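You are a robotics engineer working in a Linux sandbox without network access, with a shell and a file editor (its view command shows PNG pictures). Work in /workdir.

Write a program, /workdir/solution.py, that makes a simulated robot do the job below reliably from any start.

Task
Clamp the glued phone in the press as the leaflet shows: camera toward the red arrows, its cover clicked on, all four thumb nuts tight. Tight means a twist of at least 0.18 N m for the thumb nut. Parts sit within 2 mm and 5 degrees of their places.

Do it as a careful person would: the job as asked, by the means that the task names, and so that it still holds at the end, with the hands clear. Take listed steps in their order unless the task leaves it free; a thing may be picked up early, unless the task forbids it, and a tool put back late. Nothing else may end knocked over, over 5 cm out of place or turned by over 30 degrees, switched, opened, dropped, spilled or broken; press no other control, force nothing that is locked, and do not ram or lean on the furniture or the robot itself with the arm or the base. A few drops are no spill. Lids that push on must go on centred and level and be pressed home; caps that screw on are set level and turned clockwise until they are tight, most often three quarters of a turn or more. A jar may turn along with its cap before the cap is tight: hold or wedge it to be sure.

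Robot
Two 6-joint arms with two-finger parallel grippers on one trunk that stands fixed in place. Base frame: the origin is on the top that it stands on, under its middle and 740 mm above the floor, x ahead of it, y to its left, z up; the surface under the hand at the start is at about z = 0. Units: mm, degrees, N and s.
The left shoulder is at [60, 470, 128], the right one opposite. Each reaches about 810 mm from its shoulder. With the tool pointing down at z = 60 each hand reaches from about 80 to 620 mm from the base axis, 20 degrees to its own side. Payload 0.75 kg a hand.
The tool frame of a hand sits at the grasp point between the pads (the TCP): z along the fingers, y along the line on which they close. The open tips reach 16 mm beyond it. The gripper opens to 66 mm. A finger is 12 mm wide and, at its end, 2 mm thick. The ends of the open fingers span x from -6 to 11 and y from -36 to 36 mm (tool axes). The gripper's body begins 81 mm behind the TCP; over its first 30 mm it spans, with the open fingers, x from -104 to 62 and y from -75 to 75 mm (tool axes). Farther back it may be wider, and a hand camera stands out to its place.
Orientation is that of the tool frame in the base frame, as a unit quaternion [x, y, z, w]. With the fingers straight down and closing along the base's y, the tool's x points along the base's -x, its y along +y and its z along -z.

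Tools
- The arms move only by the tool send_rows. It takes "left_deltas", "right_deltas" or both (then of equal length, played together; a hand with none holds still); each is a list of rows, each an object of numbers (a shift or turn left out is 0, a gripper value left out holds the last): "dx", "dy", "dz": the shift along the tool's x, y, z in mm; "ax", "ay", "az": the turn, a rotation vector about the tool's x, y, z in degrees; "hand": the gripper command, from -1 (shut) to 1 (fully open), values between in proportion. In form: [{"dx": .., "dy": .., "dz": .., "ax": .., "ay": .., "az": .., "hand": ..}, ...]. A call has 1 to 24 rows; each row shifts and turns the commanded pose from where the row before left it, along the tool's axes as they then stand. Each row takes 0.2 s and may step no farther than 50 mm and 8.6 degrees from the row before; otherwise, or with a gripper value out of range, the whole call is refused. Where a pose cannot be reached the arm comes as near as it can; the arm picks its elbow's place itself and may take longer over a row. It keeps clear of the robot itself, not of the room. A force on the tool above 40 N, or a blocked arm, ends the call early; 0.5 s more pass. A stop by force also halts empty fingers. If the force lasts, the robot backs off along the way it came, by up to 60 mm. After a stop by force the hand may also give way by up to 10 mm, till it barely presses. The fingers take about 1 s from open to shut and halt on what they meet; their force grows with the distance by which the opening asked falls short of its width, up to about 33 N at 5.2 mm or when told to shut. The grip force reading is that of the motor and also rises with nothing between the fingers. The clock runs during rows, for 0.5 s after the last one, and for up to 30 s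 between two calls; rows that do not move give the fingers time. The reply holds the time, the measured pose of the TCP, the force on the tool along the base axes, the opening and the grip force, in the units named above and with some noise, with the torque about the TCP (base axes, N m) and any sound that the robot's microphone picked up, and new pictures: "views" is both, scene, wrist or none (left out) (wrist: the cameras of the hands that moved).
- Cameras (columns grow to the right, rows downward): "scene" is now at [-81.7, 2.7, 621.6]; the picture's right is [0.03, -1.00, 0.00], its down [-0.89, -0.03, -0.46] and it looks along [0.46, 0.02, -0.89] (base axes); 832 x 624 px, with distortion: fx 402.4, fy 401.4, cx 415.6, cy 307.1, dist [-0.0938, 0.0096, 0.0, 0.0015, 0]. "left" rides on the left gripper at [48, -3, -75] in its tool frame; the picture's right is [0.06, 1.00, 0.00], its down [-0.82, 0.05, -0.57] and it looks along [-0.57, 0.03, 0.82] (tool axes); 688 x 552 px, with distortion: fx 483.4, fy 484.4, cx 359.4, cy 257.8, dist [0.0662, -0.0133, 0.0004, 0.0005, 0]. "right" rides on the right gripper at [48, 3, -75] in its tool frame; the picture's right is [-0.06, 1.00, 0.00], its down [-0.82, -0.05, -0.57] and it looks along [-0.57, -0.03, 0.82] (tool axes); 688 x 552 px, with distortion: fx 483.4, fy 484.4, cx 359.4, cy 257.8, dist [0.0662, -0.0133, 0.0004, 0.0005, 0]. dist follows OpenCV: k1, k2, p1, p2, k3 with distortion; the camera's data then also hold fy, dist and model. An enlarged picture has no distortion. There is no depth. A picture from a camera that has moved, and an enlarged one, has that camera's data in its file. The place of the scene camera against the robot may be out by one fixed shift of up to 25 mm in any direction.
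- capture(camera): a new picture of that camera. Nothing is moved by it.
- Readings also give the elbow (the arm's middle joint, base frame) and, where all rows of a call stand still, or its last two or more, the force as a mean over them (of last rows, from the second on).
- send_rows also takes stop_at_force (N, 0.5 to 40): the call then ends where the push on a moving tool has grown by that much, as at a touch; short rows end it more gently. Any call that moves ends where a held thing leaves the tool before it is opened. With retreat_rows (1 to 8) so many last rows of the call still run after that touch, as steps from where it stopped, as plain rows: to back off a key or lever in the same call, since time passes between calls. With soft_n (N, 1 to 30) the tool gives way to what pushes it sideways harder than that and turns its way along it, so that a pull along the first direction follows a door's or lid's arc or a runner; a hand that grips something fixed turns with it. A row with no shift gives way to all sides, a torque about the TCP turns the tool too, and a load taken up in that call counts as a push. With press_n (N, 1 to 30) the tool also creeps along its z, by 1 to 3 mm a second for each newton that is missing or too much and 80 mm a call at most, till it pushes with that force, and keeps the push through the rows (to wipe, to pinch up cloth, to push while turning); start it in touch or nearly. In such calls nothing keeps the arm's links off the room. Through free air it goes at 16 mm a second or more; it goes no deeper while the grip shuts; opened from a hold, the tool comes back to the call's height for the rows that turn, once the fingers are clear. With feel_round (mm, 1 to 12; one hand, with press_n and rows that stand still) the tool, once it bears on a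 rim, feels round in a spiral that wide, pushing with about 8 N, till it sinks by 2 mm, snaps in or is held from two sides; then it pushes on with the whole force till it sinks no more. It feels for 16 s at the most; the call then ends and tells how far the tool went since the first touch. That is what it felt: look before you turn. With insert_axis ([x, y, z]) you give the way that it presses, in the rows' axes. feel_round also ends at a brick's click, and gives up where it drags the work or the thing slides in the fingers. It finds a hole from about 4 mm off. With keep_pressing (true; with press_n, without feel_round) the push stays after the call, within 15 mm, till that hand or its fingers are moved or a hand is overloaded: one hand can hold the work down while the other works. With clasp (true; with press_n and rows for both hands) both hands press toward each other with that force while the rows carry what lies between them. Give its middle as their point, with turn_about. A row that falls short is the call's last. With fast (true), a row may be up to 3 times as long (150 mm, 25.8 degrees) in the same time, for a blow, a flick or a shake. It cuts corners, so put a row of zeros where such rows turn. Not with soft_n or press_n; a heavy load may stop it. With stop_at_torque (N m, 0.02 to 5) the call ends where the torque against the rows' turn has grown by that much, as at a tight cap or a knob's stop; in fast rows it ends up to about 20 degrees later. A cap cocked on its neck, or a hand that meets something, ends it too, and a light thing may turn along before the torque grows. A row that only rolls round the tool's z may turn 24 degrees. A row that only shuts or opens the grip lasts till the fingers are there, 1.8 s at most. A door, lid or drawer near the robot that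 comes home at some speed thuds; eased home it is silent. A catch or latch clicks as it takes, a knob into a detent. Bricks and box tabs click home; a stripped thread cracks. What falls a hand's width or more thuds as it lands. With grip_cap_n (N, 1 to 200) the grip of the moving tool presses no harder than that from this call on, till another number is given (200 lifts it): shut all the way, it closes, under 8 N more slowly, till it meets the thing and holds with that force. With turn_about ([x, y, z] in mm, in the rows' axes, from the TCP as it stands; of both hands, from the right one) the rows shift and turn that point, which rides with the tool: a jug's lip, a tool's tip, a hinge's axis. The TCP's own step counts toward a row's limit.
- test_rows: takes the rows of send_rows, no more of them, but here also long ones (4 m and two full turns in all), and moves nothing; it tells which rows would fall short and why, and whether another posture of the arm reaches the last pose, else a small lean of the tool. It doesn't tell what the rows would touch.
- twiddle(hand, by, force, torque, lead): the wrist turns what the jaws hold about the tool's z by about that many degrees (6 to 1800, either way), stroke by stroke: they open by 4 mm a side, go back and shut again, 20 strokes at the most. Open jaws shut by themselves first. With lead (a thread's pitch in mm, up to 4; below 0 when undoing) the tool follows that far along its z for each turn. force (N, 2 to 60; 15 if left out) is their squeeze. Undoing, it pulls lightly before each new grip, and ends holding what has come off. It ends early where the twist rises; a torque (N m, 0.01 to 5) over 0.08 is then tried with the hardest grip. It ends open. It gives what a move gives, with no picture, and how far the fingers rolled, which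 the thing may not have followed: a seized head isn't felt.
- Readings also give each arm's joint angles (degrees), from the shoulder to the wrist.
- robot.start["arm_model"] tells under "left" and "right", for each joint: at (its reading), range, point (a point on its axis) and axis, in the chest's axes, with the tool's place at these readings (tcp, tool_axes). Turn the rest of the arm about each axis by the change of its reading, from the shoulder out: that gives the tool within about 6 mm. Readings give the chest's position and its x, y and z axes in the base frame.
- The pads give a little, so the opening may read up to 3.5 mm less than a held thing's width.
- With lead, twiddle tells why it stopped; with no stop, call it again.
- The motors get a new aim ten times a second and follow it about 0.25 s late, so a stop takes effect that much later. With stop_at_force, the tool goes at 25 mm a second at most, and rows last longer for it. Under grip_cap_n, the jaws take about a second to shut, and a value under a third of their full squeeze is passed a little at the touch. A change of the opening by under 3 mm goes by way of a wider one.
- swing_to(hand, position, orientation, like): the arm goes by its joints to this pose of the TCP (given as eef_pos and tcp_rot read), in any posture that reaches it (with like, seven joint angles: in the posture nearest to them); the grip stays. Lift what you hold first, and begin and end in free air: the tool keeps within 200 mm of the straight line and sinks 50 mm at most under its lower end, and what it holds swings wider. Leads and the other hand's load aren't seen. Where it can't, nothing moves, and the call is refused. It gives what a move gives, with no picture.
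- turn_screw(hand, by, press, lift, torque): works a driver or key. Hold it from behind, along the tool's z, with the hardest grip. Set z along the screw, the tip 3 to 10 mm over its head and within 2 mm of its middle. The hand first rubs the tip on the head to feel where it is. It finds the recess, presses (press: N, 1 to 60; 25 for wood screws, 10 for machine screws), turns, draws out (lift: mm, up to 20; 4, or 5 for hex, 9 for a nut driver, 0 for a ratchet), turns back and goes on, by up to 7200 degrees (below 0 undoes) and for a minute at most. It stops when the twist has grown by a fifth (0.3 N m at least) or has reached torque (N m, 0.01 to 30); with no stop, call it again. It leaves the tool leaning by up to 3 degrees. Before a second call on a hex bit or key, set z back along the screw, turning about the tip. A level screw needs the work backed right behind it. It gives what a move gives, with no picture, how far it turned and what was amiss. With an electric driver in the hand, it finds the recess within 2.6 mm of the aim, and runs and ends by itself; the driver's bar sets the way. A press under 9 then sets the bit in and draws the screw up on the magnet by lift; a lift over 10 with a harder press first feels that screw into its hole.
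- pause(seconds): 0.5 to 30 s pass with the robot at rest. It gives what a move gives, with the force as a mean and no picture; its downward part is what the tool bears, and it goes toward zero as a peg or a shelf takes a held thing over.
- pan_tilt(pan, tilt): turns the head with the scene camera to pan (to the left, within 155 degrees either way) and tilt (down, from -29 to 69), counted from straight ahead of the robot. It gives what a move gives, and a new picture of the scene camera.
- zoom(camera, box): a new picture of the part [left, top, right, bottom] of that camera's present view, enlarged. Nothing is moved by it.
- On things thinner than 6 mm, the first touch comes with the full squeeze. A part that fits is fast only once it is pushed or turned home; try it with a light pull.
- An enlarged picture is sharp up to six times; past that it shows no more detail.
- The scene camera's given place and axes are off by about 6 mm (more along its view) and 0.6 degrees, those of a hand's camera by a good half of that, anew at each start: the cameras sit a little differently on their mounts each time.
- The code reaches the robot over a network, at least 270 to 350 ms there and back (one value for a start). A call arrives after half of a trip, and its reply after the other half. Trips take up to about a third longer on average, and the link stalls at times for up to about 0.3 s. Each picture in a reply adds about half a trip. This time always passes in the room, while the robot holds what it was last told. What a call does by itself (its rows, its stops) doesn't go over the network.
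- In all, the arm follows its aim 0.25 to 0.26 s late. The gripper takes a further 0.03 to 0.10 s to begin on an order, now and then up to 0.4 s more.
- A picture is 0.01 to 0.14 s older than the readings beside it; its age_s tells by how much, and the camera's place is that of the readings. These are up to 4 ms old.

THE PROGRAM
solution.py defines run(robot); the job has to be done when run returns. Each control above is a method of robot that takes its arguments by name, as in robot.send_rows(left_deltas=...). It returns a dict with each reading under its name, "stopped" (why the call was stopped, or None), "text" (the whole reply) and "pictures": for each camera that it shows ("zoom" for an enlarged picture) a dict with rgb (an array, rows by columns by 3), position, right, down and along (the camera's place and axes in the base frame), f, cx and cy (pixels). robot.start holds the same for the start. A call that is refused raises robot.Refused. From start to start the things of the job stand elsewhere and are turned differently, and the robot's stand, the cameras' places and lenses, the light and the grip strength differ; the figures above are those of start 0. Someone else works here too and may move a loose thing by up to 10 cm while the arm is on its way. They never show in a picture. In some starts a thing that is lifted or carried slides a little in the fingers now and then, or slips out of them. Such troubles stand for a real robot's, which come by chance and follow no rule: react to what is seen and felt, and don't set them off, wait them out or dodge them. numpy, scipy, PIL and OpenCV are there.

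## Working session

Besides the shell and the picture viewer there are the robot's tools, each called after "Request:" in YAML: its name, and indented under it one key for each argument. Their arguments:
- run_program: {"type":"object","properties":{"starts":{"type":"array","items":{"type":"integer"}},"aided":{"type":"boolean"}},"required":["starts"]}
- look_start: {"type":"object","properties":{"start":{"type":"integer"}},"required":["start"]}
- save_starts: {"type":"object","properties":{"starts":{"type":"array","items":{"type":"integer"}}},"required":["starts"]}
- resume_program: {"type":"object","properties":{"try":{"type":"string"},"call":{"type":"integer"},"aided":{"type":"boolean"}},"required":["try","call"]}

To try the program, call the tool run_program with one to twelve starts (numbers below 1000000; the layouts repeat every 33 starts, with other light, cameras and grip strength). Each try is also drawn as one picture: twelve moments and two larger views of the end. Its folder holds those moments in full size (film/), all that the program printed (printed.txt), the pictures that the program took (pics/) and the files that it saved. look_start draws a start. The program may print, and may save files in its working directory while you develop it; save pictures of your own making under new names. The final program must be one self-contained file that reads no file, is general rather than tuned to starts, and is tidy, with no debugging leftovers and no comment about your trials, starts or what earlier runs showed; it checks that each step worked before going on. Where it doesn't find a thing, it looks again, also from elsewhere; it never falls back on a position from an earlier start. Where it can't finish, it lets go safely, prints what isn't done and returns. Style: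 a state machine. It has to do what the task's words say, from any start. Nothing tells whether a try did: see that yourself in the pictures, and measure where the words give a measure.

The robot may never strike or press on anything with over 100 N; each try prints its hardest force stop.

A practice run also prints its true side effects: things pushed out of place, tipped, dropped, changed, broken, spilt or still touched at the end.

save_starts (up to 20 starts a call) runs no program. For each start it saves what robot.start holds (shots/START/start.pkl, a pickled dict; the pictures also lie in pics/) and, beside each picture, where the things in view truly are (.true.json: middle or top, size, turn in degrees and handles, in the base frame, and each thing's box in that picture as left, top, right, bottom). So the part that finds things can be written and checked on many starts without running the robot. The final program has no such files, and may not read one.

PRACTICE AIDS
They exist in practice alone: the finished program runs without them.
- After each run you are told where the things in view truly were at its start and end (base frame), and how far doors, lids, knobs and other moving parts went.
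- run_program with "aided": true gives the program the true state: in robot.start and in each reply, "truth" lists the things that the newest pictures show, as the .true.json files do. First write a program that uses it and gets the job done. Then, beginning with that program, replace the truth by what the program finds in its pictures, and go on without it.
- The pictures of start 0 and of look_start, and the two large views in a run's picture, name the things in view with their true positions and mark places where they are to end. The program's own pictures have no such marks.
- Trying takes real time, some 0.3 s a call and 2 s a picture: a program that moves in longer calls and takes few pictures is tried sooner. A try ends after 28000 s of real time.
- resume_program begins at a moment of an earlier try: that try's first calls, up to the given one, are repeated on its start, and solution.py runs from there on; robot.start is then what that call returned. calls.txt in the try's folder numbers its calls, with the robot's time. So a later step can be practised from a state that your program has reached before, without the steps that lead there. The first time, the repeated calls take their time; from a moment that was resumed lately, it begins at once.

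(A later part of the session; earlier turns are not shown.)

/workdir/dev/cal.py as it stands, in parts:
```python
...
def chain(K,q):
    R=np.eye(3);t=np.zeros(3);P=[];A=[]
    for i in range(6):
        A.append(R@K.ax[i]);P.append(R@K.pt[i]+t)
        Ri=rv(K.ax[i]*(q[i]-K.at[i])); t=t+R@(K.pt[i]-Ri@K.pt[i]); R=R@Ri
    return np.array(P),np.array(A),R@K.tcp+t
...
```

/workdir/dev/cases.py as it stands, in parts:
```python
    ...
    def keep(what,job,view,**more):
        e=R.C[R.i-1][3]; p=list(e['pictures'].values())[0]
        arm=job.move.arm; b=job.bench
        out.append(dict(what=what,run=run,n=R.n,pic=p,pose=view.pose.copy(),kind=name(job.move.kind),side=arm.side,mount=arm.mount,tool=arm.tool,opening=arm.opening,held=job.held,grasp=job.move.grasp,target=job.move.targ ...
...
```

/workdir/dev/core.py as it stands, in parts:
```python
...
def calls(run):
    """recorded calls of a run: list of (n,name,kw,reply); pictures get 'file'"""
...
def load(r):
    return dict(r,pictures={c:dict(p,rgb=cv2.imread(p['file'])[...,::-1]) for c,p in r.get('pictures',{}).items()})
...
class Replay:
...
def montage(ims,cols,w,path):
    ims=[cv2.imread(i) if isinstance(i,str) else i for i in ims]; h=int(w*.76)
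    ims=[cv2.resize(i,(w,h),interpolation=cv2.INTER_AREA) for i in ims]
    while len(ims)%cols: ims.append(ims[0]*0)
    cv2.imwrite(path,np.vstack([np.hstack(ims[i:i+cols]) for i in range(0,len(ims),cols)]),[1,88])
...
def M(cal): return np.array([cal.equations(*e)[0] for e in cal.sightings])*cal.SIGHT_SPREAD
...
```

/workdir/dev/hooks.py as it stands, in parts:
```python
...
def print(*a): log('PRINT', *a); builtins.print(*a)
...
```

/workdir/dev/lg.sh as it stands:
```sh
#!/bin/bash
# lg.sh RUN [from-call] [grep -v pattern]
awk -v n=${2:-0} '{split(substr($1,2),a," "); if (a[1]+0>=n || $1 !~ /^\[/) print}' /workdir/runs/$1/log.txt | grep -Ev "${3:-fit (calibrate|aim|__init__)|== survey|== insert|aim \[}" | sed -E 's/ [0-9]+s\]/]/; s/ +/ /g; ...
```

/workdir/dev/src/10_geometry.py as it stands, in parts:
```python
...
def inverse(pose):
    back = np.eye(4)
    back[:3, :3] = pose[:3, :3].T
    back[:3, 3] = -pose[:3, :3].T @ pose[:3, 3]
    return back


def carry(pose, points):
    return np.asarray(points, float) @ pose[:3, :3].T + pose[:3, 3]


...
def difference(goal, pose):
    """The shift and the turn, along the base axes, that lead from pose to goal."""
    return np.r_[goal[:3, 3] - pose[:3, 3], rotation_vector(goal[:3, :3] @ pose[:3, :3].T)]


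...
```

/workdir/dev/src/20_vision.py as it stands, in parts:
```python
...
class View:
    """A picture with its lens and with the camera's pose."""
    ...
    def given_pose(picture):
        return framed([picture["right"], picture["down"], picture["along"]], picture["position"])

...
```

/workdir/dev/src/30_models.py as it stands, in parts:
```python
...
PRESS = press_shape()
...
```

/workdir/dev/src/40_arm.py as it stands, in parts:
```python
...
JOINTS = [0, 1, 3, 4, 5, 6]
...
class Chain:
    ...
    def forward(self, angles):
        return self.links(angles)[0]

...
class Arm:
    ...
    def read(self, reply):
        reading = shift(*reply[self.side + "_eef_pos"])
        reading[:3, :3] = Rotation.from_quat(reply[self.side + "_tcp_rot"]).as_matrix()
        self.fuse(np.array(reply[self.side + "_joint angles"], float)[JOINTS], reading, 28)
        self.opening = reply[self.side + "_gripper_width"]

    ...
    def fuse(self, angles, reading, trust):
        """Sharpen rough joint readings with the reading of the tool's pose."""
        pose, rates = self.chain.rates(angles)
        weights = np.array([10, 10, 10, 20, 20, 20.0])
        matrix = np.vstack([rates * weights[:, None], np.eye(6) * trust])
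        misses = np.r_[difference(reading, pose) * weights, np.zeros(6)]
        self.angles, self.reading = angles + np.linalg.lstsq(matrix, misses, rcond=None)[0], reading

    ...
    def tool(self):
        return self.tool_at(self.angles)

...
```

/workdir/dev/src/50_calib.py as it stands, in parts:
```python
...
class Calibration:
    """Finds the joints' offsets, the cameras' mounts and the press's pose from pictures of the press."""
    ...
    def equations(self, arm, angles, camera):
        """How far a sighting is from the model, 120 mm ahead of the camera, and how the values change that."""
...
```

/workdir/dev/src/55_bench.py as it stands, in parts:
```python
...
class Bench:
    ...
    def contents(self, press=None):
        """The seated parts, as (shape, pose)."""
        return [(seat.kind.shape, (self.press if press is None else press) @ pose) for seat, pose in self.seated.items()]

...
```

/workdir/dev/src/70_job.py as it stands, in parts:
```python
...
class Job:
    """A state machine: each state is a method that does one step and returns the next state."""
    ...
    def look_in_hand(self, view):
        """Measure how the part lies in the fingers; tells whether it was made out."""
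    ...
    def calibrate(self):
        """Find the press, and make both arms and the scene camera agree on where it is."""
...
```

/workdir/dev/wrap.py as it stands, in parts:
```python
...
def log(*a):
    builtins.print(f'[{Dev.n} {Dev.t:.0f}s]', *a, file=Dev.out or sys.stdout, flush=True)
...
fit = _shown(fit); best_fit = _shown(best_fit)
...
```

```bash
cd /workdir && grep -E "PRINT|== (fetch|set_down|click)" runs/020_start5/log.txt | sed -E 's/ +/ /g' | cut -c1-150 | head -50
```

```text
[50 102s] == fetch green pad left from [265.66 171.45 15.33] t0 to [312.66 29.46 19.00] lean 0 cost 1.1 seat
[71 139s] == fetch phone left from [409.08 171.96 17.58] t0 to [312.63 29.46 26.00] lean 0 cost 1.0 seat
[90 172s] == fetch cover left from [264.05 273.75 15.07] t0 to [312.65 29.48 29.50] lean 0 cost 1.0 seat
[111 212s] == click 
[118 227s] == fetch orange pad left from [384.57 294.83 10.29] t0 to [312.68 29.42 35.00] lean 0 cost 1.1 seat
[139 266s] == fetch sleeve left from [195.00 11.85 17.97] t0 to [277.46 77.22 28.40] lean 0 cost 1.6 seat
[158 303s] == fetch sleeve left from [185.50 -95.12 12.06] t0 to [347.45 77.58 28.40] lean 12 cost 3.5 seat
[181 348s] == fetch sleeve right from [ 175.41 -149.73 6.61] t89 to [210.00 0.00 18.40] lean 45 cost 7.0 relay
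[188 380s] == set_down sleeve right from [ 175.41 -149.73 6.61] t89 to [210.00 0.00 18.40] lean 45 cost 7.0 relay
[200 404s] == fetch sleeve right from [212.57 3.11 18.07] t0 to [347.97 -18.49 28.40] lean 0 cost 2.3 seat
[261 521s] PRINT Setback in insert: the sleeve does not come to rest over its place.
[261 521s] == set_down sleeve right from [212.57 3.11 18.07] t0 to [212.57 3.11 18.07] lean 0 cost 2.3 relay
[271 536s] == fetch sleeve right from [215.28 3.08 17.82] t0 to [348.46 -17.83 28.40] lean 0 cost 2.3 seat
[330 653s] PRINT Setback in insert: the sleeve does not come to rest over its place.
[330 653s] == set_down sleeve right from [215.28 3.08 17.82] t0 to [215.28 3.08 17.82] lean 0 cost 2.3 relay
[340 668s] == fetch sleeve right from [217.57 4.28 18.04] t0 to [348.88 -17.33 28.40] lean 0 cost 2.3 seat
[378 745s] == fetch sleeve right from [ 215.17 -337.89 12.02] t0 to [160.00 0.00 12.40] lean 24 cost 2.9 relay
[388 772s] == set_down sleeve right from [ 215.17 -337.89 12.02] t0 to [160.00 0.00 12.40] lean 24 cost 2.9 relay
[399 791s] == fetch sleeve right from [161.19 0.79 11.84] t0 to [279.21 -17.59 28.40] lean 0 cost 1.6 seat
[436 857s] == fetch bar right from [ 393.78 -155.64 9.88] t0 to [348.81 31.33 45.90] lean 12 cost 2.8 seat
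[516 1012s] == fetch bar right from [ 449.83 -155.05 9.98] t0 to [279.04 31.15 45.90] lean 0 cost 1.7 seat
[523 1031s] PRINT Setback in fetch: the fingers did not close on the bar.
[529 1040s] == fetch bar right from [ 367.82 -147.36 9.90] t0 to [279.08 31.16 45.90] lean 0 cost 1.6 seat
[612 1211s] PRINT Setback in insert: the bar does not go into its place.
[612 1211s] == set_down bar right from [ 367.82 -147.36 9.90] t0 to [ 367.82 -147.36 9.90] lean 0 cost 1.6 relay
[622 1227s] == fetch bar right from [ 375.56 -147.24 10.02] t0 to [279.79 32.66 45.90] lean 0 cost 1.6 seat
[653 1278s] == fetch ring left from [462.54 28.62 9.75] t0 to [279.45 80.63 54.95] lean 12 cost 2.2 seat
[671 1313s] == fetch ring right from [431.01 -36.58 9.61] t0 to [160.00 0.00 3.95] lean 12 cost 1.7 relay
[679 1332s] == set_down ring right from [431.01 -36.58 9.61] t0 to [160.00 0.00 3.95] lean 12 cost 1.7 relay
[689 1349s] == fetch ring left from [162.28 1.71 3.48] t0 to [349.45 81.33 54.95] lean 0 cost 0.1 seat
[707 1382s] == fetch ring right from [ 89.35 -82.72 3.43] t0 to [350.29 -14.65 54.95] lean 0 cost 0.9 seat
[751 1468s] == fetch ring right from [ 133.90 -151.71 3.39] t0 to [280.56 -14.98 54.95] lean 0 cost 0.1 seat
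[773 1508s] == fetch nut left from [138.47 -53.09 6.74] t0 to [279.70 80.99 65.80] lean 0 cost 0.5 seat
[789 1542s] PRINT Setback in insert: the nut is not in the fingers as it should be.
[796 1551s] PRINT Setback in survey: the press is not to be seen.
[800 1551s] PRINT Setback in survey: the press is not to be seen.
[804 1551s] PRINT Setback in survey: the press is not to be seen.
[808 1551s] PRINT Setback in survey: the press is not to be seen.
[812 1551s] PRINT Setback in survey: the press is not to be seen.
[816 1551s] PRINT Setback in survey: the press is not to be seen.
[820 1551s] PRINT Setback in survey: the press is not to be seen.
[820 1551s] PRINT Not done: nut not in place, nut not in place, nut not in place, nut not in place, nut not tight, nut not tight, nut not tight, nut n
```

```bash
cd /workdir && for s in 0 12; do grep -E "PRINT|== (fetch|click|lay|calib)|SOUND" runs/020_start$s/log.txt | awk '{print $1,$2,$4,$5}' | tr '\n' ';' | cut -c1-900; echo; done
```

```text
[0 0s] calibrate ;[50 102s] fetch green;[71 138s] fetch phone;[89 172s] fetch cover;[105 204s] lay_cover cover;[115 218s] click ;[117 227s] heard: snap;[122 233s] fetch orange;[144 272s] fetch sleeve;[166 315s] fetch sleeve;[189 360s] fetch sleeve;[207 398s] fetch sleeve;[226 436s] fetch bar;[251 482s] fetch bar;[273 524s] fetch ring;[293 560s] fetch ring;[295 570s] Setback in;[301 578s] fetch ring;[319 612s] fetch ring;[338 646s] fetch ring;[359 684s] fetch nut;[393 793s] Setback in;[402 802s] Setback in;[406 802s] Setback in;[410 802s] Setback in;[414 802s] Setback in;[418 802s] Setback in;[422 802s] Setback in;[426 802s] Setback in;[426 802s] Not done:;

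[0 0s] calibrate ;[50 101s] fetch green;[74 138s] fetch phone;[92 171s] fetch cover;[101 193s] lay_cover cover;[107 200s] click ;[109 210s] heard: snap;[114 216s] fetch orange;[132 247s] fetch sleeve;[153 287s] fetch sleeve;[169 320s] fetch sleeve;[190 359s] fetch sleeve;[213 403s] fetch sleeve;[233 442s] fetch bar;[253 481s] fetch bar;[274 525s] fetch ring;[293 560s] fetch ring;[310 594s] fetch ring;[332 630s] fetch ring;[351 670s] fetch ring;[374 713s] fetch ring;[413 785s] fetch nut;[415 794s] Setback in;[421 801s] fetch nut;[437 833s] Setback in;[446 843s] Setback in;[450 843s] Setback in;[454 843s] Setback in;[458 843s] Setback in;[462 843s] Setback in;[466 843s] Setback in;[466 843s] Not done:;
```

```bash
cd /workdir && dev/lg.sh 020_start5 207 'fit |== survey' | head -75
```

```text
[207] == insert sleeve right from [212.57 3.11 18.07] t0 to [347.97 -18.49 28.40] lean 0 cost 2.3 seat
[209] look_in_hand True [-0.25 1.27 -0.98 -0.10 0.37 0.40] w 12.0 est [347.28 -19.05 90.02] TRUE [344.0, -24.0, 91.0] yaw 50.0 tilt 1
[209] sight_seat off [-0.04 0.05 -0.05 -0.00 -0.00 -0.19] part in seat [-0.65 -0.61 61.67 -0.94 -0.06 0.00]
[210] edge [0.89 -0.04 1.05 0.02] tilt [1.01 -0.04] {'down': np.True_}
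[211] edge [0.85 0.82 3.60 0.02] tilt [1.19 -0.00] {'down': np.False_}
[212] edge [-0.33 0.68 3.88 -0.01] tilt [1.06 0.33] {'down': np.False_}
[213] edge [0.75 -0.57 5.15 0.04] tilt [0.83 -0.04] {'down': np.False_}
[214] settle [0.31 0.72 2.03 0.05]
[215] edge [-0.59 -0.19 -6.15 -0.15] tilt [0.00 0.27] w0
[216] edge [-0.76 -0.38 -6.16 -0.15] tilt [-0.06 0.32] w0
[217] edge [-0.86 -0.65 -6.18 -0.14] tilt [-0.52 0.58] w1.2
[218] edge [-0.52 -0.08 -6.21 -0.16] tilt [-0.76 0.80] w2.2
[218] lower False at [35.30 -48.03 62.56]
[220] look_in_hand True [-0.17 1.30 -1.12 -0.44 0.45 0.67] w 12.0 est [350.58 -19.85 93.13] TRUE [348.0, -25.0, 94.0] yaw 51.0 tilt 0
[220] sight_seat off [0.16 0.31 0.16 -0.00 -0.00 -0.48] part in seat [2.45 -1.67 64.58 0.23 0.10 -0.00]
[222] look_in_hand True [-0.17 1.31 -1.13 -0.46 0.45 0.81] w 12.0 est [351.06 -19.81 93.37] TRUE [348.0, -25.0, 94.0] yaw 51.0 tilt 0
[222] sight_seat off [0.45 0.14 -0.01 -0.00 -0.00 -0.60] part in seat [2.63 -1.47 64.99 -0.18 -0.21 -0.00]
[224] look_in_hand True [-0.15 1.30 -1.15 -0.40 0.48 1.14] w 12.0 est [350.32 -18.57 94.22] TRUE [347.0, -24.0, 95.0] yaw 51.0 tilt 0
[224] sight_seat off [0.11 0.37 0.08 -0.00 -0.00 -0.91] part in seat [2.24 -0.45 65.74 0.09 -0.19 0.00]
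[225] edge [1.22 0.56 0.03 0.01] tilt [-0.08 -0.13] {'down': np.True_}
[226] edge [-1.02 1.01 2.24 -0.00] tilt [0.15 0.32] {'down': np.False_}
[227] edge [-1.57 0.10 3.43 -0.00] tilt [-0.09 0.46] {'down': np.False_}
[228] edge [-0.07 0.41 5.85 0.01] tilt [-0.06 -0.02] {'down': np.False_}
[229] settle [1.35 2.09 1.81 -0.00]
[230] edge [-0.01 0.28 -6.34 0.02] tilt [-0.48 0.35] w0
[231] edge [-0.08 -0.13 -6.34 0.03] tilt [-0.90 0.52] w0
[232] edge [-0.24 -0.38 -6.49 0.01] tilt [-1.50 0.77] w1.2
[233] edge [-0.60 0.03 -6.45 -0.05] tilt [-1.79 1.10] w2.2
[233] lower False at [35.47 -48.04 62.92]
[235] look_in_hand True [-0.14 1.31 -1.14 -0.61 1.01 1.43] w 12.0 est [350.07 -19.87 94.42] TRUE [347.0, -25.0, 95.0] yaw 51.0 tilt 0
[235] sight_seat off [0.35 0.27 0.11 -0.00 -0.00 -1.09] part in seat [1.75 -1.65 65.92 -0.43 0.02 0.00]
[237] edge [0.71 0.42 3.19 -0.03] tilt [0.15 -0.23] {'down': np.False_}
[238] edge [-0.90 -0.35 3.55 -0.03] tilt [-0.08 0.21] {'down': np.False_}
[239] edge [-0.65 -0.52 3.92 -0.02] tilt [-0.09 0.04] {'down': np.False_}
[240] edge [0.09 -0.12 4.40 -0.02] tilt [0.08 -0.17] {'down': np.False_}
[240] settle [0.35 0.08 2.90 -0.02]
[241] edge [-0.14 0.13 -6.29 -0.00] tilt [-0.32 0.14] w0
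[242] edge [-0.42 -0.18 -6.33 0.02] tilt [-0.75 0.37] w0
[243] edge [-0.59 -0.54 -6.33 -0.13] tilt [-1.17 0.49] w1.2
[244] edge [-1.01 -1.55 -6.28 -0.18] tilt [-1.71 0.73] w2.2
[244] lower False at [36.21 -45.25 62.79]
[246] look_in_hand True [-0.02 1.30 -1.33 -0.57 1.65 1.03] w 12.0 est [350.46 -19.14 94.15] TRUE [347.0, -24.0, 95.0] yaw 52.0 tilt 1
[246] sight_seat off [0.43 0.51 0.17 -0.00 -0.00 -0.54] part in seat [2.05 -1.16 65.58 -0.84 0.23 0.00]
[247] edge [0.81 -0.21 0.19 -0.06] tilt [0.83 -0.39] {'down': np.True_}
[248] edge [0.54 0.14 2.62 -0.05] tilt [1.09 -0.49] {'down': np.False_}
[248] settle [0.54 0.14 1.12 -0.05]
[249] edge [-0.70 -0.56 -6.51 -0.03] tilt [0.62 -0.07] w0
[250] edge [-0.78 -0.77 -6.56 -0.03] tilt [0.34 0.10] w0
[251] edge [-0.70 -0.47 -6.56 -0.14] tilt [-0.06 0.12] w1.2
[252] edge [-0.67 -0.14 -6.25 -0.16] tilt [-0.38 0.22] w2.2
[252] lower False at [36.05 -48.74 62.83]
[254] look_in_hand True [-0.07 1.30 -1.25 -0.67 1.77 0.51] w 12.0 est [350.72 -20.58 92.37] TRUE [348.0, -26.0, 93.0] yaw 52.0 tilt 0
[254] sight_seat off [0.51 0.76 0.14 -0.00 -0.00 0.16] part in seat [2.24 -2.85 63.83 -0.28 0.13 0.00]
[256] look_in_hand True [-0.07 1.29 -1.22 -0.60 1.81 0.26] w 12.0 est [350.36 -19.62 94.01] TRUE [347.0, -25.0, 95.0] yaw 52.0 tilt 0
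[256] sight_seat off [0.46 0.69 0.04 -0.00 -0.00 0.42] part in seat [1.92 -1.82 65.57 -0.11 0.16 0.00]
[258] look_in_hand True [-0.06 1.29 -1.26 -0.55 1.81 0.28] w 12.0 est [350.85 -18.54 95.17] TRUE [348.0, -24.0, 96.0] yaw 52.0 tilt 0
[258] sight_seat off [0.41 0.80 -0.16 -0.00 -0.00 0.41] part in seat [2.47 -0.85 66.93 0.17 -0.06 0.00]
[260] look_in_hand True [-0.06 1.31 -1.26 -0.65 1.78 0.02] w 12.0 est [350.43 -20.82 91.62] TRUE [347.0, -26.0, 93.0] yaw 52.0 tilt 0
[260] sight_seat off [0.41 0.67 0.21 -0.00 -0.00 0.68] part in seat [2.05 -3.00 63.01 -0.29 0.03 0.00]
[261] PRINT Setback in insert: the sleeve does not come to rest over its place.
[261] == recover sleeve right from [212.57 3.11 18.07] t0 to [347.97 -18.49 28.40] lean 0 cost 2.3 seat
[261] == set_down sleeve right from [212.57 3.11 18.07] t0 to [212.57 3.11 18.07] lean 0 cost 2.3 relay
[263] look_in_hand True [-0.08 1.29 -1.20 -0.50 1.81 -0.07] w 12.0 est [214.21 3.02 35.74] TRUE [211.0, -1.0, 37.0] yaw 41.0 tilt 0
[266] set_opening 25 -> 25.3
[271] == fetch sleeve right from [215.28 3.08 17.82] t0 to [348.46 -17.83 28.40] lean 0 cost 2.3 seat
[274] settle [0.57 0.25 1.14 0.09]
[275] edge [0.01 -0.37 0.85 -0.35] tilt [-0.08 0.06] 
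[276] set_opening 0 -> 12.2
[277] == insert sleeve right from [215.28 3.08 17.82] t0 to [348.46 -17.83 28.40] lean 0 cost 2.3 seat
[279] look_in_hand True [0.34 1.29 -1.63 -0.51 0.54 0.36] w 12.1 est [349.55 -19.26 92.99] TRUE [347.0, -24.0, 94.0] yaw 45.0 tilt 0
[279] sight_seat off [-0.09 -0.15 -0.01 -0.00 -0.00 -0.29] part in seat [1.18 -1.28 64.60 -0.26 0.46 0.00]
[280] edge [0.15 1.42 2.40 0.02] tilt [0.45 -0.73] {'down': np.True_}
[281] edge [-0.55 0.59 4.10 -0.17] tilt [0.18 -0.62] {'down': np.False_}
[282] edge [-0.26 -0.70 5.10 -0.03] tilt [-0.12 -0.74] {'down': np.False_}
[284] edge [-0.44 -1.17 0.83 0.01] tilt [-0.77 -0.01] {'down': np.False_}
```

```bash
cd /workdir && ls runs/020_start5/dbg | grep -E '^0(209|220|235|279|34|35|36|37)' | tr '\n' ' '; python3 - <<'E'
exec(open('dev/core.py').read())
import glob
fs=sorted(glob.glob('runs/020_start5/dbg/0209*'))+sorted(glob.glob('runs/020_start5/dbg/0235*'))
montage(fs,2,688,'tmp/a.jpg')
E
dev/lg.sh 020_start5 340 'fit |== survey|edge|settle' | head -24
```

```text
0209_54_look_in_hand.jpg 0209_55_sight_press.jpg 0220_56_look_in_hand.jpg 0220_57_sight_press.jpg 0235_62_look_in_hand.jpg 0235_63_sight_press.jpg 0279_77_look_in_hand.jpg 0279_78_sight_press.jpg 0342_101_fetch.jpg 0349_102_look_in_hand.jpg 0349_103_sight_press.jpg 0356_104_look_in_hand.jpg 0356_105_sight_press.jpg 0358_106_look_in_hand.jpg 0358_107_sight_press.jpg 0366_108_look_in_hand.jpg 0366_109_sight_press.jpg 0375_110_look_at_press.jpg 0375_111_inspect.jpg 0376_112_look_at_press.jpg [340] == fetch sleeve right from [217.57 4.28 18.04] t0 to [348.88 -17.33 28.40] lean 0 cost 2.3 seat
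[346] set_opening 0 -> 11.8
[347] == insert sleeve right from [217.57 4.28 18.04] t0 to [348.88 -17.33 28.40] lean 0 cost 2.3 seat
[349] look_in_hand True [-0.09 1.31 -1.88 -0.51 -0.46 0.40] w 11.8 est [349.35 -17.31 100.93] TRUE [347.0, -22.0, 102.0] yaw 52.0 tilt 0
[349] sight_seat off [-0.16 -0.12 -0.09 -0.00 -0.00 -0.75] part in seat [0.63 0.14 72.62 0.35 -0.10 0.00]
[354] lower False at [34.77 -47.64 63.20]
[356] look_in_hand True [-0.16 1.34 -1.75 -0.74 -0.26 1.31] w 11.8 est [350.63 -19.86 92.56] TRUE [348.0, -25.0, 94.0] yaw 52.0 tilt 0
[356] sight_seat off [-0.03 -0.02 -0.03 -0.00 -0.00 -1.56] part in seat [1.79 -2.50 64.19 -0.02 0.25 0.00]
[358] look_in_hand True [-0.18 1.33 -1.75 -0.69 -0.41 2.47] w 11.8 est [350.50 -19.01 92.67] TRUE [347.0, -24.0, 94.0] yaw 52.0 tilt 1
[358] sight_seat off [0.21 0.24 -0.06 -0.00 -0.00 -2.66] part in seat [1.41 -1.92 64.33 -0.06 -0.26 -0.00]
[364] lower False at [35.56 -47.89 62.88]
[366] look_in_hand True [-0.14 1.30 -1.79 -0.60 -0.21 2.99] w 11.8 est [350.21 -18.98 92.25] TRUE [347.0, -24.0, 93.0] yaw 52.0 tilt 0
[366] sight_seat off [0.26 0.46 -0.02 -0.00 -0.00 -3.23] part in seat [1.08 -2.10 63.87 -0.17 -0.08 -0.00]
[370] lower True at [34.10 -47.21 56.37]
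[371] lower True at [33.94 -46.85 11.40]
[372] set_opening 25 -> 25.1
[373] == check sleeve right from [217.57 4.28 18.04] t0 to [348.88 -17.33 28.40] lean 0 cost 2.3 seat
[375] inspect sleeve [0.16 -0.50 1.06] TRUE [347.0, -22.0, 28.0] yaw 53.0 tilt 0 press [313.74 30.77] 0.61
[378] == fetch sleeve right from [215.17 -337.89 12.02] t0 to [160.00 0.00 12.40] lean 24 cost 2.9 relay
[387] set_opening 0 -> 12.6
[388] == set_down sleeve right from [215.17 -337.89 12.02] t0 to [160.00 0.00 12.40] lean 24 cost 2.9 relay
[391] look_in_hand True [-3.18 1.29 -1.07 0.25 1.44 0.03] w 12.6 est [159.64 1.72 32.04] TRUE [156.0, -2.0, 33.0] yaw 154.0 tilt 2
[394] set_opening 25 -> 24.7
[399] == fetch sleeve right from [161.19 0.79 11.84] t0 to [279.21 -17.59 28.40] lean 0 cost 1.6 seat
```

View /workdir/tmp/a.jpg

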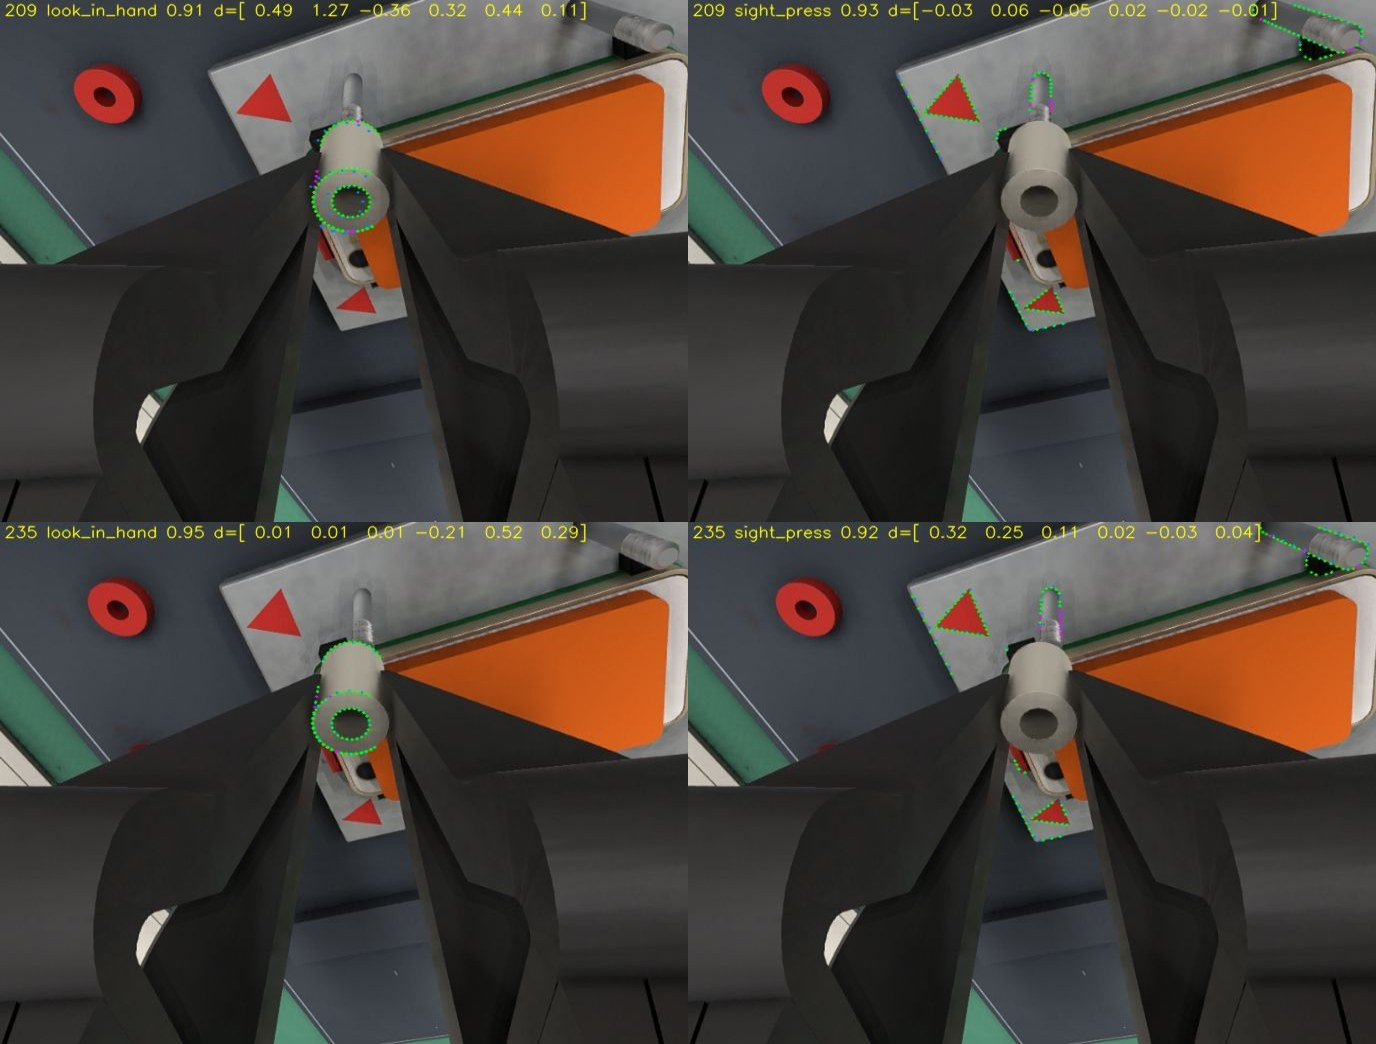

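```bash
cd /workdir && cat > tmp/s1.py <<'E'
import re,sys,glob,numpy as np
for f in sys.argv[1:]:
    L=open(f'runs/{f}/log.txt').read().split('\n'); cur=None; print(f)
    for l in L:
        m=re.search(r'== insert (\w+( pad)?) (\w+)',l)
        if m:
            if cur: print(cur)
            cur=f'  {l.split()[0][1:]} {m[1]} {m[3][0]} L{re.search(r"lean (\d+)",l)[1]}:'; n=0
        if cur and 'look_in_hand' in l and n==0:
            v=re.findall(r'-?\d+\.\d+',l); cur+=f' y{v[1]}'; n=1
        if cur and ' edge ' in l and 'wiggle' in l: cur+='.'
        m=re.search(r'lower (\w+) at \[(.*)\]',l)
        if m and cur:
            p=np.array(m[2].split(),float)
            d=p[:2]-np.sign(p[:2])*[35,48] if abs(p[1])>30 else p[:2]-[np.sign(p[0])*35*(abs(p[0])>20),0]
            cur+=f' {m[1][0]}({d[0]:.1f},{d[1]:.1f},{p[2]:.1f})'
    print(cur)
E
python3 tmp/s1.py 020_start0 020_start12 020_start5 | cut -c1-330
```

```text
020_start0
  56 green pad l L0: y-0.32. T(-0.4,0.1,5.9). T(-0.3,0.3,2.5)
  77 phone l L0: y-0.16. T(-0.0,0.7,10.6)
  96 cover l L0: y0.07
  128 orange pad l L0: y-0.09. T(-0.4,1.4,18.8)
  151 sleeve r L0: y-0.72. T(-0.5,0.2,56.7). T(-0.7,0.8,11.5)
  174 sleeve r L0: y-0.33. T(-0.8,0.1,54.5). T(-1.0,0.1,11.2)
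  195 sleeve r L0: y-0.41. T(0.4,-0.2,54.9). T(0.3,0.2,11.3)
  214 sleeve r L0: y-0.78. T(0.4,0.4,54.7). T(0.4,1.1,11.4)
  234 bar r L0: y0.34. T(0.6,0.1,49.3). T(0.4,0.2,29.0)
  257 bar r L0: y0.07.. T(0.4,0.1,48.3). T(0.6,0.7,29.3)
  279 ring r L0: y-0.78. T(-0.5,0.1,48.7). T(-0.5,-0.0,38.6)
  307 ring l L0: y1.27. T(0.1,0.3,47.6). T(0.0,0.2,38.3)
  326 ring r L0: y0.44. T(0.4,0.0,48.4). T(0.5,0.3,37.8)
  347 ring r L0: y0.80. T(-0.0,-0.0,48.9). T(-0.1,0.1,38.5)
  365 nut l L0: y0.96. T(-0.0,-0.2,55.3)
020_start12
  60 green pad l L0: y-0.16. T(-0.5,0.5,7.3). T(-0.3,0.5,3.5)
  80 phone l L0: y0.31. T(0.1,-0.2,9.9)
  98 cover l L0: y0.19
  120 orange pad l L0: y0.05. T(-0.3,-0.1,19.1)
  141 sleeve l L0: y0.90. T(-0.5,-0.2,55.8). T(0.2,-0.7,11.4)
  178 sleeve l L0: y0.89. T(-0.5,0.2,56.2). T(-0.0,-0.0,11.5)
  197 sleeve r L12: y-0.74. T(0.6,-0.3,56.7). T(0.6,-0.2,11.7)
  221 sleeve r L0: y-0.55. T(0.8,0.9,56.7). T(0.4,0.8,12.3)
  240 bar r L24: y-0.58. T(1.0,-0.4,49.7). T(0.9,0.1,29.9)
  259 bar r L12: y-0.67. T(1.4,0.2,49.3)... T(1.3,0.1,29.5)
  280 ring l L0: y0.24. T(-0.4,-0.3,47.7). T(-0.5,-0.2,38.4)
  317 ring l L0: y0.77. T(-0.4,0.2,47.2). T(-0.8,0.7,38.6)
  359 ring l L0: y0.70. T(0.3,0.4,46.8). T(0.1,0.4,39.1)
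  380 ring r L0: y-0.30.... F(-0.9,1.5,54.5)... T(0.9,-0.1,48.5). T(0.7,-0.0,39.5)
  428 nut l L0: y1.29.. T(0.0,-0.2,55.5)
020_start5
  58 green pad l L0: y0.03. T(-0.5,0.5,6.6). T(-0.2,-0.0,2.5)
  77 phone l L0: y-0.12. T(-0.6,0.3,9.7)
  97 cover l L0: y-0.11
  127 orange pad l L0: y-1.14. T(0.1,-0.4,19.1)
  146 sleeve l L0: y-0.84. T(0.0,-0.4,55.8). T(-0.1,-0.9,11.7)
  165 sleeve l L12: y-0.30. T(0.1,-1.3,57.0). T(-0.1,-1.4,11.6)
  207 sleeve r L0: y0.49.... F(0.3,-0.0,62.6).... F(0.5,-0.0,62.9).... F(1.2,2.8,62.8).... F(1.0,-0.7,62.8)
  277 sleeve r L0: y0.05.... F(1.1,0.4,62.6).... F(1.5,1.2,62.9).... F(1.5,2.6,62.9).... F(1.6,0.5,63.2)
  347 sleeve r L0: y0.35.... F(-0.2,0.4,63.2).... F(0.6,0.1,62.9).. T(-0.9,0.8,56.4). T(-1.1,1.1,11.4)
  407 sleeve r L0: y0.08.... F(0.8,0.6,62.6). T(-1.1,0.1,54.4). T(-0.8,0.4,11.8)
  444 bar r L12: y0.41.... F(0.4,1.6,55.6).... F(0.5,1.7,55.4).... F(1.2,4.4,55.5).... F(1.0,0.9,55.9).... F(1.5,3.9,55.9). T(-1.6,0.2,48.0). T(-1.8,1.4,30.1)
  537 bar r L0: y0.87.... F(0.7,0.8,55.6).... F(0.5,1.3,54.8).... F(1.0,2.8,54.9).... F(1.4,1.5,55.1).... F(3.1,1.6,55.0)... T(-2.4,-0.1,45.2).... F(-1.0,1.9,38.0)
  630 bar r L0: y0.77. T(-2.0,-0.9,48.3). T(-1.9,0.3,28.9)
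  659 ring l L12: y-0.66. T(-0.1,-0.3,49.6). T(0.0,-0.5,39.3)
  695 ring l L0: y-0.92. T(-0.2,-0.3,48.5). T(-0.5,-0.2,38.0)
  713 ring r L0: y-0.69.... F(0.4,0.1,54.7).... F(0.0,-0.6,54.7). T(-1.4,0.8,45.2). T(-1.3,0.5,38.5)
  759 ring r L0: y-0.04. T(-1.2,-0.4,49.2). T(-1.4,-0.4,38.6)
  783 nut l L0: y-0.11. T(-0.3,-0.7,55.0)
```

```bash
cd /workdir && grep -h "calibrate \[" runs/020_start*/log.txt | cut -c1-170; cat >> dev/core.py <<'E'
def state(run,n):
    """the last pickled job at or before call n"""
    ks=sorted(int(os.path.basename(f)[:-4]) for f in glob.glob(f'/workdir/runs/{run}/states/*.pkl')); k=max(x for x in ks if x<=n)
    class U(pickle.Unpickler):
        def persistent_load(s,k): return None if k=='robot' else globals()[k]
    return U(open(f'/workdir/runs/{run}/states/{k}.pkl','rb')).load()[0]
def wrist_views(run,first,last):
    """(call, job, arm, view) for the wrist pictures in this range of calls; the job as last pickled"""
    for n,name,kw,r in calls('/workdir/runs/'+run):
        if n<first-6 or n>last or not isinstance(r,dict): continue
        if 'left_eef_pos' in r and name not in('capture','zoom'): rd=r
        if n>=first and name=='capture' and kw['camera']!='scene':
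            job=state(run,n); arm=job.rig.arms[kw['camera']=='right']; arm.read(rd); p=load(r)['pictures'][arm.side]
            arm.fuse(arm.angles,View.given_pose(p)@inverse(arm.given_mount),8)
            yield n,job,arm,View(p,arm.tool@arm.mount)
E
cat > tmp/t20.py <<'E'
exec(open('dev/core.py').read())
for run,a,b in [('020_start5',207,260),('020_start5',444,470),('020_start5',140,170),('020_start0',150,240)]:
  last=None
  for n,job,arm,v in wrist_views(run,a,b):
    if job.held is None or job.move is None or job.move.seat is None or last==id(job.move): continue
    B=job.bench; ok=job.look_in_hand(v); bl=[arm.fingers,(job.move.kind.shape,arm.tool@job.held)]+B.contents()
    p1,s1=fit(v,PRESS,B.press,[.7,.7,.5,.05,.05,.1],bl,slack=2); p2,s2=fit(v,PRESS,p1,[5,5,5,3,3,3],bl,slack=2)
    top=np.r_[job.move.seat.pose[:2,3],51]
    print(run,n,arm.side,'held',job.held[:3,3],'%.2f %.2f'%(s1,s2),'free-tight',difference(p2,p1),'top',carry(p2,top)-carry(p1,top),'tool y',arm.tool[:2,1])
  print('mount',[difference(a.mount,a.given_mount) for a in job.rig.arms],'off',[a.offsets for a in job.rig.arms],[a.footing[:3,3] for a in job.rig.arms])
E
python3 tmp/t20.py
```

```text
[26 54s]    calibrate [311.83 -28.65  16.00] -0.82 n 9 rms [0.12 0.06 0.38 0.07 0.07 0.03]
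[45 96s]    calibrate [311.13 -29.69  16.00] -0.89 n 18 rms [0.22 0.25 0.63 0.07 0.12 0.04]
[26 55s]    calibrate [299.70  21.82  16.00] -0.67 n 9 rms [0.23 0.38 0.38 0.10 0.08 0.04]
[45 98s]    calibrate [303.78  24.17  16.00] -0.16 n 18 rms [0.28 0.31 0.35 0.10 0.08 0.05]
[26 54s]    calibrate [316.93  81.48  16.00] 0.26 n 9 rms [0.23 0.20 0.50 0.07 0.11 0.03]
[45 95s]    calibrate [313.85  74.80  16.00] -0.15 n 17 rms [0.33 0.33 0.81 0.08 0.16 0.06]
[26 54s]    calibrate [316.09  30.27  16.00] 0.74 n 9 rms [0.17 0.15 0.46 0.05 0.08 0.02]
[45 97s]    calibrate [312.63  29.50  16.00] 0.29 n 18 rms [0.28 0.16 0.40 0.05 0.09 0.03]
020_start5 209 right held [ 2.75  1.27 14.62] 0.93 0.94 free-tight [ 0.04  0.06 -0.21 -0.01 -0.21 -0.06] top [-0.19  0.03 -0.07] tool y [-0.97  0.25]
020_start5 220 right held [ 2.83  1.30 14.48] 0.92 0.91 free-tight [ 0.04  0.06 -0.18 -0.02 -0.22 -0.07] top [-0.21  0.03 -0.03] tool y [-0.97  0.25]
020_start5 222 right held [ 2.84  1.31 14.46] 0.91 0.91 free-tight [ 0.03  0.07 -0.24 -0.09 -0.32 -0.09] top [-0.33  0.09  0.03] tool y [-0.97  0.25]
020_start5 224 right held [ 2.85  1.29 14.44] 0.91 0.88 free-tight [ 0.04  0.10 -0.26  0.03 -0.23 -0.07] top [-0.22  0.03 -0.14] tool y [-0.97  0.25]
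020_start5 235 right held [ 2.85  1.31 14.47] 0.92 0.93 free-tight [ 0.03  0.07 -0.20 -0.00 -0.20 -0.06] top [-0.19  0.04 -0.08] tool y [-0.97  0.25]
020_start5 246 right held [ 3.00  1.31 14.23] 0.91 0.90 free-tight [ 0.04  0.08 -0.28 -0.04 -0.29 -0.07] top [-0.28  0.07 -0.07] tool y [-0.97  0.25]
020_start5 254 right held [ 2.95  1.31 14.31] 0.92 0.92 free-tight [ 0.04  0.06 -0.31 -0.14 -0.39 -0.09] top [-0.37  0.13  0.04] tool y [-0.97  0.24]
020_start5 256 right held [ 2.93  1.29 14.36] 0.88 0.90 free-tight [ 0.02  0.00 -0.18 -0.24 -0.37 -0.08] top [-0.38  0.17  0.25] tool y [-0.97  0.24]
020_start5 258 right held [ 2.95  1.29 14.32] 0.89 0.89 free-tight [ 0.03  0.07 -0.25  0.04 -0.13 -0.01] top [-0.09  0.02 -0.20] tool y [-0.97  0.24]
020_start5 260 right held [ 2.97  1.31 14.28] 0.91 0.90 free-tight [ 0.03  0.02 -0.27 -0.28 -0.44 -0.09] top [-0.44  0.21  0.23] tool y [-0.97  0.24]
mount [array([-0.40, -0.02, -4.23, -0.06,  0.05,  0.05]), array([-0.05,  0.98, -0.47, -0.45,  0.13,  0.03])] off [array([ 0.17,  0.29, -0.10, -1.82,  0.65, -3.12]), array([ 0.20,  0.19, -0.66,  1.19, -0.90,  3.02])] [array([ 0.33,  1.12, -0.23]), array([ 0.21, -1.13,  0.19])]
020_start5 446 right held [ 3.70  1.27 15.57] 0.92 1.00 free-tight [-0.39 -0.36  0.83  0.17 -0.86 -0.24] top [-1.16 -0.65  1.35] tool y [-1.00 -0.02]
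020_start5 454 right held [ 3.65  1.29 15.21] 0.89 0.98 free-tight [-0.39 -0.49  0.90  0.13 -0.87 -0.25] top [-1.18 -0.75  1.43] tool y [-1.00 -0.02]
020_start5 456 right held [ 3.68  1.29 15.25] 0.91 1.00 free-tight [-0.63 -0.57  1.97 -1.26 -0.63 -0.61] top [-1.18  0.19  2.33] tool y [-1.00 -0.01]
020_start5 458 right held [ 3.67  1.28 15.27] 0.96 1.00 free-tight [-0.57 -0.56  1.78 -1.08 -0.62 -0.54] top [-1.12  0.07  2.15] tool y [-1.00 -0.01]
020_start5 460 right held [ 3.66  1.28 15.23] 0.94 0.96 free-tight [-0.51 -0.44  1.40 -0.65 -0.69 -0.46] top [-1.13 -0.13  1.81] tool y [-1.00 -0.02]
mount [array([-0.40, -0.02, -4.23, -0.06,  0.05,  0.05]), array([-0.05,  0.98, -0.47, -0.45,  0.13,  0.03])] off [array([ 0.17,  0.29, -0.10, -1.82,  0.65, -3.12]), array([ 0.20,  0.19, -0.66,  1.19, -0.90,  3.02])] [array([ 0.33,  1.12, -0.23]), array([ 0.21, -1.13,  0.19])]
020_start5 148 left held [ 1.55  0.40 14.10] 0.94 0.97 free-tight [-0.02  0.00  0.03  0.03  0.19 -0.03] top [ 0.17 -0.00  0.17] tool y [0.87 0.50]
020_start5 167 left held [ 2.76  0.48 15.16] 0.97 0.98 free-tight [-0.01  0.02 -0.01 -0.11 -0.08 -0.02] top [-0.06  0.11 -0.06] tool y [0.96 0.26]
mount [array([-0.40, -0.02, -4.23, -0.06,  0.05,  0.05]), array([-0.05,  0.98, -0.47, -0.45,  0.13,  0.03])] off [array([ 0.17,  0.29, -0.10, -1.82,  0.65, -3.12]), array([ 0.20,  0.19, -0.66,  1.19, -0.90,  3.02])] [array([ 0.33,  1.12, -0.23]), array([ 0.21, -1.13,  0.19])]
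020_start0 154 right held [ 1.25 -1.07 12.21] 0.95 0.95 free-tight [-0.00  0.01  0.02  0.05  0.11 -0.01] top [ 0.10 -0.03  0.13] tool y [0.87 0.49]
020_start0 156 right held [ 1.27 -1.06 12.19] 0.95 0.96 free-tight [-0.00  0.01  0.02  0.05  0.11 -0.01] top [ 0.10 -0.03  0.12] tool y [0.87 0.49]
020_start0 177 right held [ 2.58 -1.09 15.19] 0.92 0.92 free-tight [ 0.00  0.00 -0.06  0.02  0.08 -0.03] top [ 0.10 -0.03 -0.09] tool y [0.97 0.25]
020_start0 179 right held [ 2.61 -1.08 15.16] 0.93 0.92 free-tight [-0.01  0.02 -0.05  0.06  0.07 -0.03] top [ 0.08 -0.05 -0.05] tool y [0.97 0.25]
020_start0 197 right held [ 3.12 -1.09 14.94] 0.89 0.88 free-tight [-0.00 -0.01 -0.08 -0.08 -0.07  0.01] top [-0.06  0.07  0.04] tool y [-0.96  0.27]
020_start0 216 right held [ 2.51 -1.10 14.78] 0.84 0.80 free-tight [-0.46 -0.35  0.91 -0.24  0.70  0.15] top [ 0.30 -0.22  1.54] tool y [-0.86  0.50]
020_start0 236 right held [ 4.43 -1.06 12.90] 0.95 0.95 free-tight [ 0.18 -0.99 -1.96  3.95 -1.96  1.10] top [-1.54 -3.90 -0.94] tool y [-1.00  0.01]
mount [array([ 1.40,  2.46, -3.31,  0.29,  0.04, -0.04]), array([ 0.39, -0.79, -2.40, -0.01, -0.22,  0.04])] off [array([ 1.01,  0.15, -0.17, -0.94, -2.17,  0.94]), array([-0.46,  0.35, -0.22, -1.53,  2.22,  2.13])] [array([-0.27, -0.74, -0.22]), array([ 0.09,  0.75, -0.80])]
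```

```bash
cd /workdir && cat > tmp/t21.py <<'E'
exec(open('dev/core.py').read())
def recal(run):
    rb=Replay('runs/'+run); job=Job(rb); keep=[]
    f=Calibration.__init__
    def g(s,*a): f(s,*a); keep.append(s)
    Calibration.__init__=g
    try: job.calibrate()
    except End: print('end')
    Calibration.__init__=f
    return job,keep[0]
for run in sys.argv[1:]:
    job,cal=recal(run)
    S=[(a.side,q,c) for a,q,c in cal.sightings]
    pickle.dump((S,cal.first_press,job.rig.robot.start['arm_model'],{k:v for k,v in job.rig.robot.start.items() if k!='pictures'}),open(f'tmp/cal_{run}.pkl','wb'))
    spread=np.r_[cal.PRESS_SPREAD,cal.ARM_SPREAD,cal.ARM_SPREAD]
    m,r=map(np.concatenate,zip(*(cal.equations(*e) for e in cal.sightings)))
    C=np.linalg.inv(r.T@r+np.diag(spread**-2.))
    for i,a in enumerate(job.rig.arms):
        lever=np.array([3,0,15])-a.mount[:3,3]; J=np.zeros(len(spread)); J[3+15*i+7]=1; J[3+15*i+9:3+15*i+12]=[np.cross(e,lever)[1]*np.pi/180 for e in np.eye(3)]
        print(run,a.side,'sd in-hand y %.2f'%np.sqrt(J@C@J),'values',cal.values[3+15*i:18+15*i])
    for e,res in zip(cal.sightings,M(cal)):
        if e[0].side=='right': print('  ',e[0].side[0],e[1].round(),res)
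    worst=0
    for n,name,kw,rp in calls('runs/'+run)[::10]:
        if isinstance(rp,dict) and 'right_eef_pos' in rp:
            a=job.rig.arms[1]; q=np.array(rp['right_joint angles'])[JOINTS]; a.read(rp); worst=np.maximum(worst,np.abs(difference(a.reading,a.chain.forward(q))))
    print('fk vs reading',worst)
E
python3 tmp/t21.py 020_start5 020_start0
```

```text
020_start5 left sd in-hand y 0.13 values [ 0.17  0.29 -0.10 -1.82  0.65 -3.12 -0.40 -0.02 -4.23 -0.06  0.05  0.05  0.33  1.12 -0.23]
020_start5 right sd in-hand y 0.13 values [ 0.20  0.19 -0.66  1.19 -0.90  3.02 -0.05  0.98 -0.47 -0.45  0.13  0.03  0.21 -1.13  0.19]
   r [62.00 24.00 69.00  0.00 81.00 -1.00] [ 0.04  0.02 -0.12  0.02 -0.06  0.02]
   r [52.00 32.00 66.00 21.00 84.00 19.00] [ 0.02  0.03  0.12 -0.08  0.09  0.02]
   r [ 84.00  23.00  72.00 -22.00  78.00  97.00] [ 0.46  0.00 -0.01  0.08  0.01 -0.03]
   r [ 65.00  15.00  93.00   4.00  45.00 111.00] [-0.36  0.11  0.01  0.05  0.07  0.05]
   r [ 71.00  48.00  36.00 -12.00 106.00  33.00] [-0.04  0.20  0.39 -0.03  0.03 -0.06]
   r [ 77.00  12.00  97.00 -31.00  61.00   4.00] [-0.12  0.19  0.44 -0.01  0.04  0.02]
   r [ 43.00  31.00  67.00  22.00  79.00 -92.00] [-0.24 -0.31 -0.30  0.04  0.01  0.00]
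   r [  60.00   14.00   90.00   -6.00   49.00 -114.00] [-0.19 -0.03  0.04  0.03 -0.01  0.07]
   r [ 56.00  33.00  48.00  -1.00 100.00 -55.00] [ 0.83 -0.25 -0.77  0.12  0.24  0.03]
fk vs reading [0.55 0.52 0.72 0.13 0.16 0.13]
020_start0 left sd in-hand y 0.13 values [ 1.01  0.15 -0.17 -0.94 -2.17  0.94  1.40  2.46 -3.31  0.29  0.04 -0.04 -0.27 -0.74 -0.22]
020_start0 right sd in-hand y 0.13 values [-0.46  0.35 -0.22 -1.53  2.22  2.13  0.39 -0.79 -2.40 -0.01 -0.22  0.04  0.09  0.75 -0.80]
   r [60.00 13.00 86.00  0.00 76.00 -0.00] [-0.20  0.24  0.02 -0.04 -0.01 -0.01]
   r [48.00 21.00 83.00 25.00 75.00 15.00] [ 0.38  0.30  0.86 -0.01  0.04 -0.08]
   r [ 85.00  13.00  86.00 -19.00  71.00 102.00] [-0.25 -0.59 -1.84 -0.01 -0.31  0.05]
   r [ 62.00   5.00 106.00   8.00  38.00 110.00] [ 0.14  0.08 -0.25  0.03 -0.23 -0.07]
   r [ 70.00  41.00  48.00  -9.00 103.00  35.00] [-0.21 -0.03 -0.40 -0.10 -0.18  0.00]
   r [ 79.00   2.00 109.00 -30.00  57.00  10.00] [ 0.25 -0.65 -0.13 -0.08 -0.01 -0.04]
   r [ 39.00  19.00  86.00  26.00  70.00 -96.00] [ 0.30 -0.11  1.22  0.04 -0.07 -0.03]
   r [  57.00    2.00  105.00   -3.00   43.00 -113.00] [ 0.07  0.12  0.10 -0.18 -0.12 -0.02]
   r [ 55.00  28.00  55.00   1.00 100.00 -53.00] [-0.54  0.37  0.02 -0.01 -0.05 -0.02]
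fk vs reading [0.49 0.45 0.68 0.13 0.12 0.17]
```

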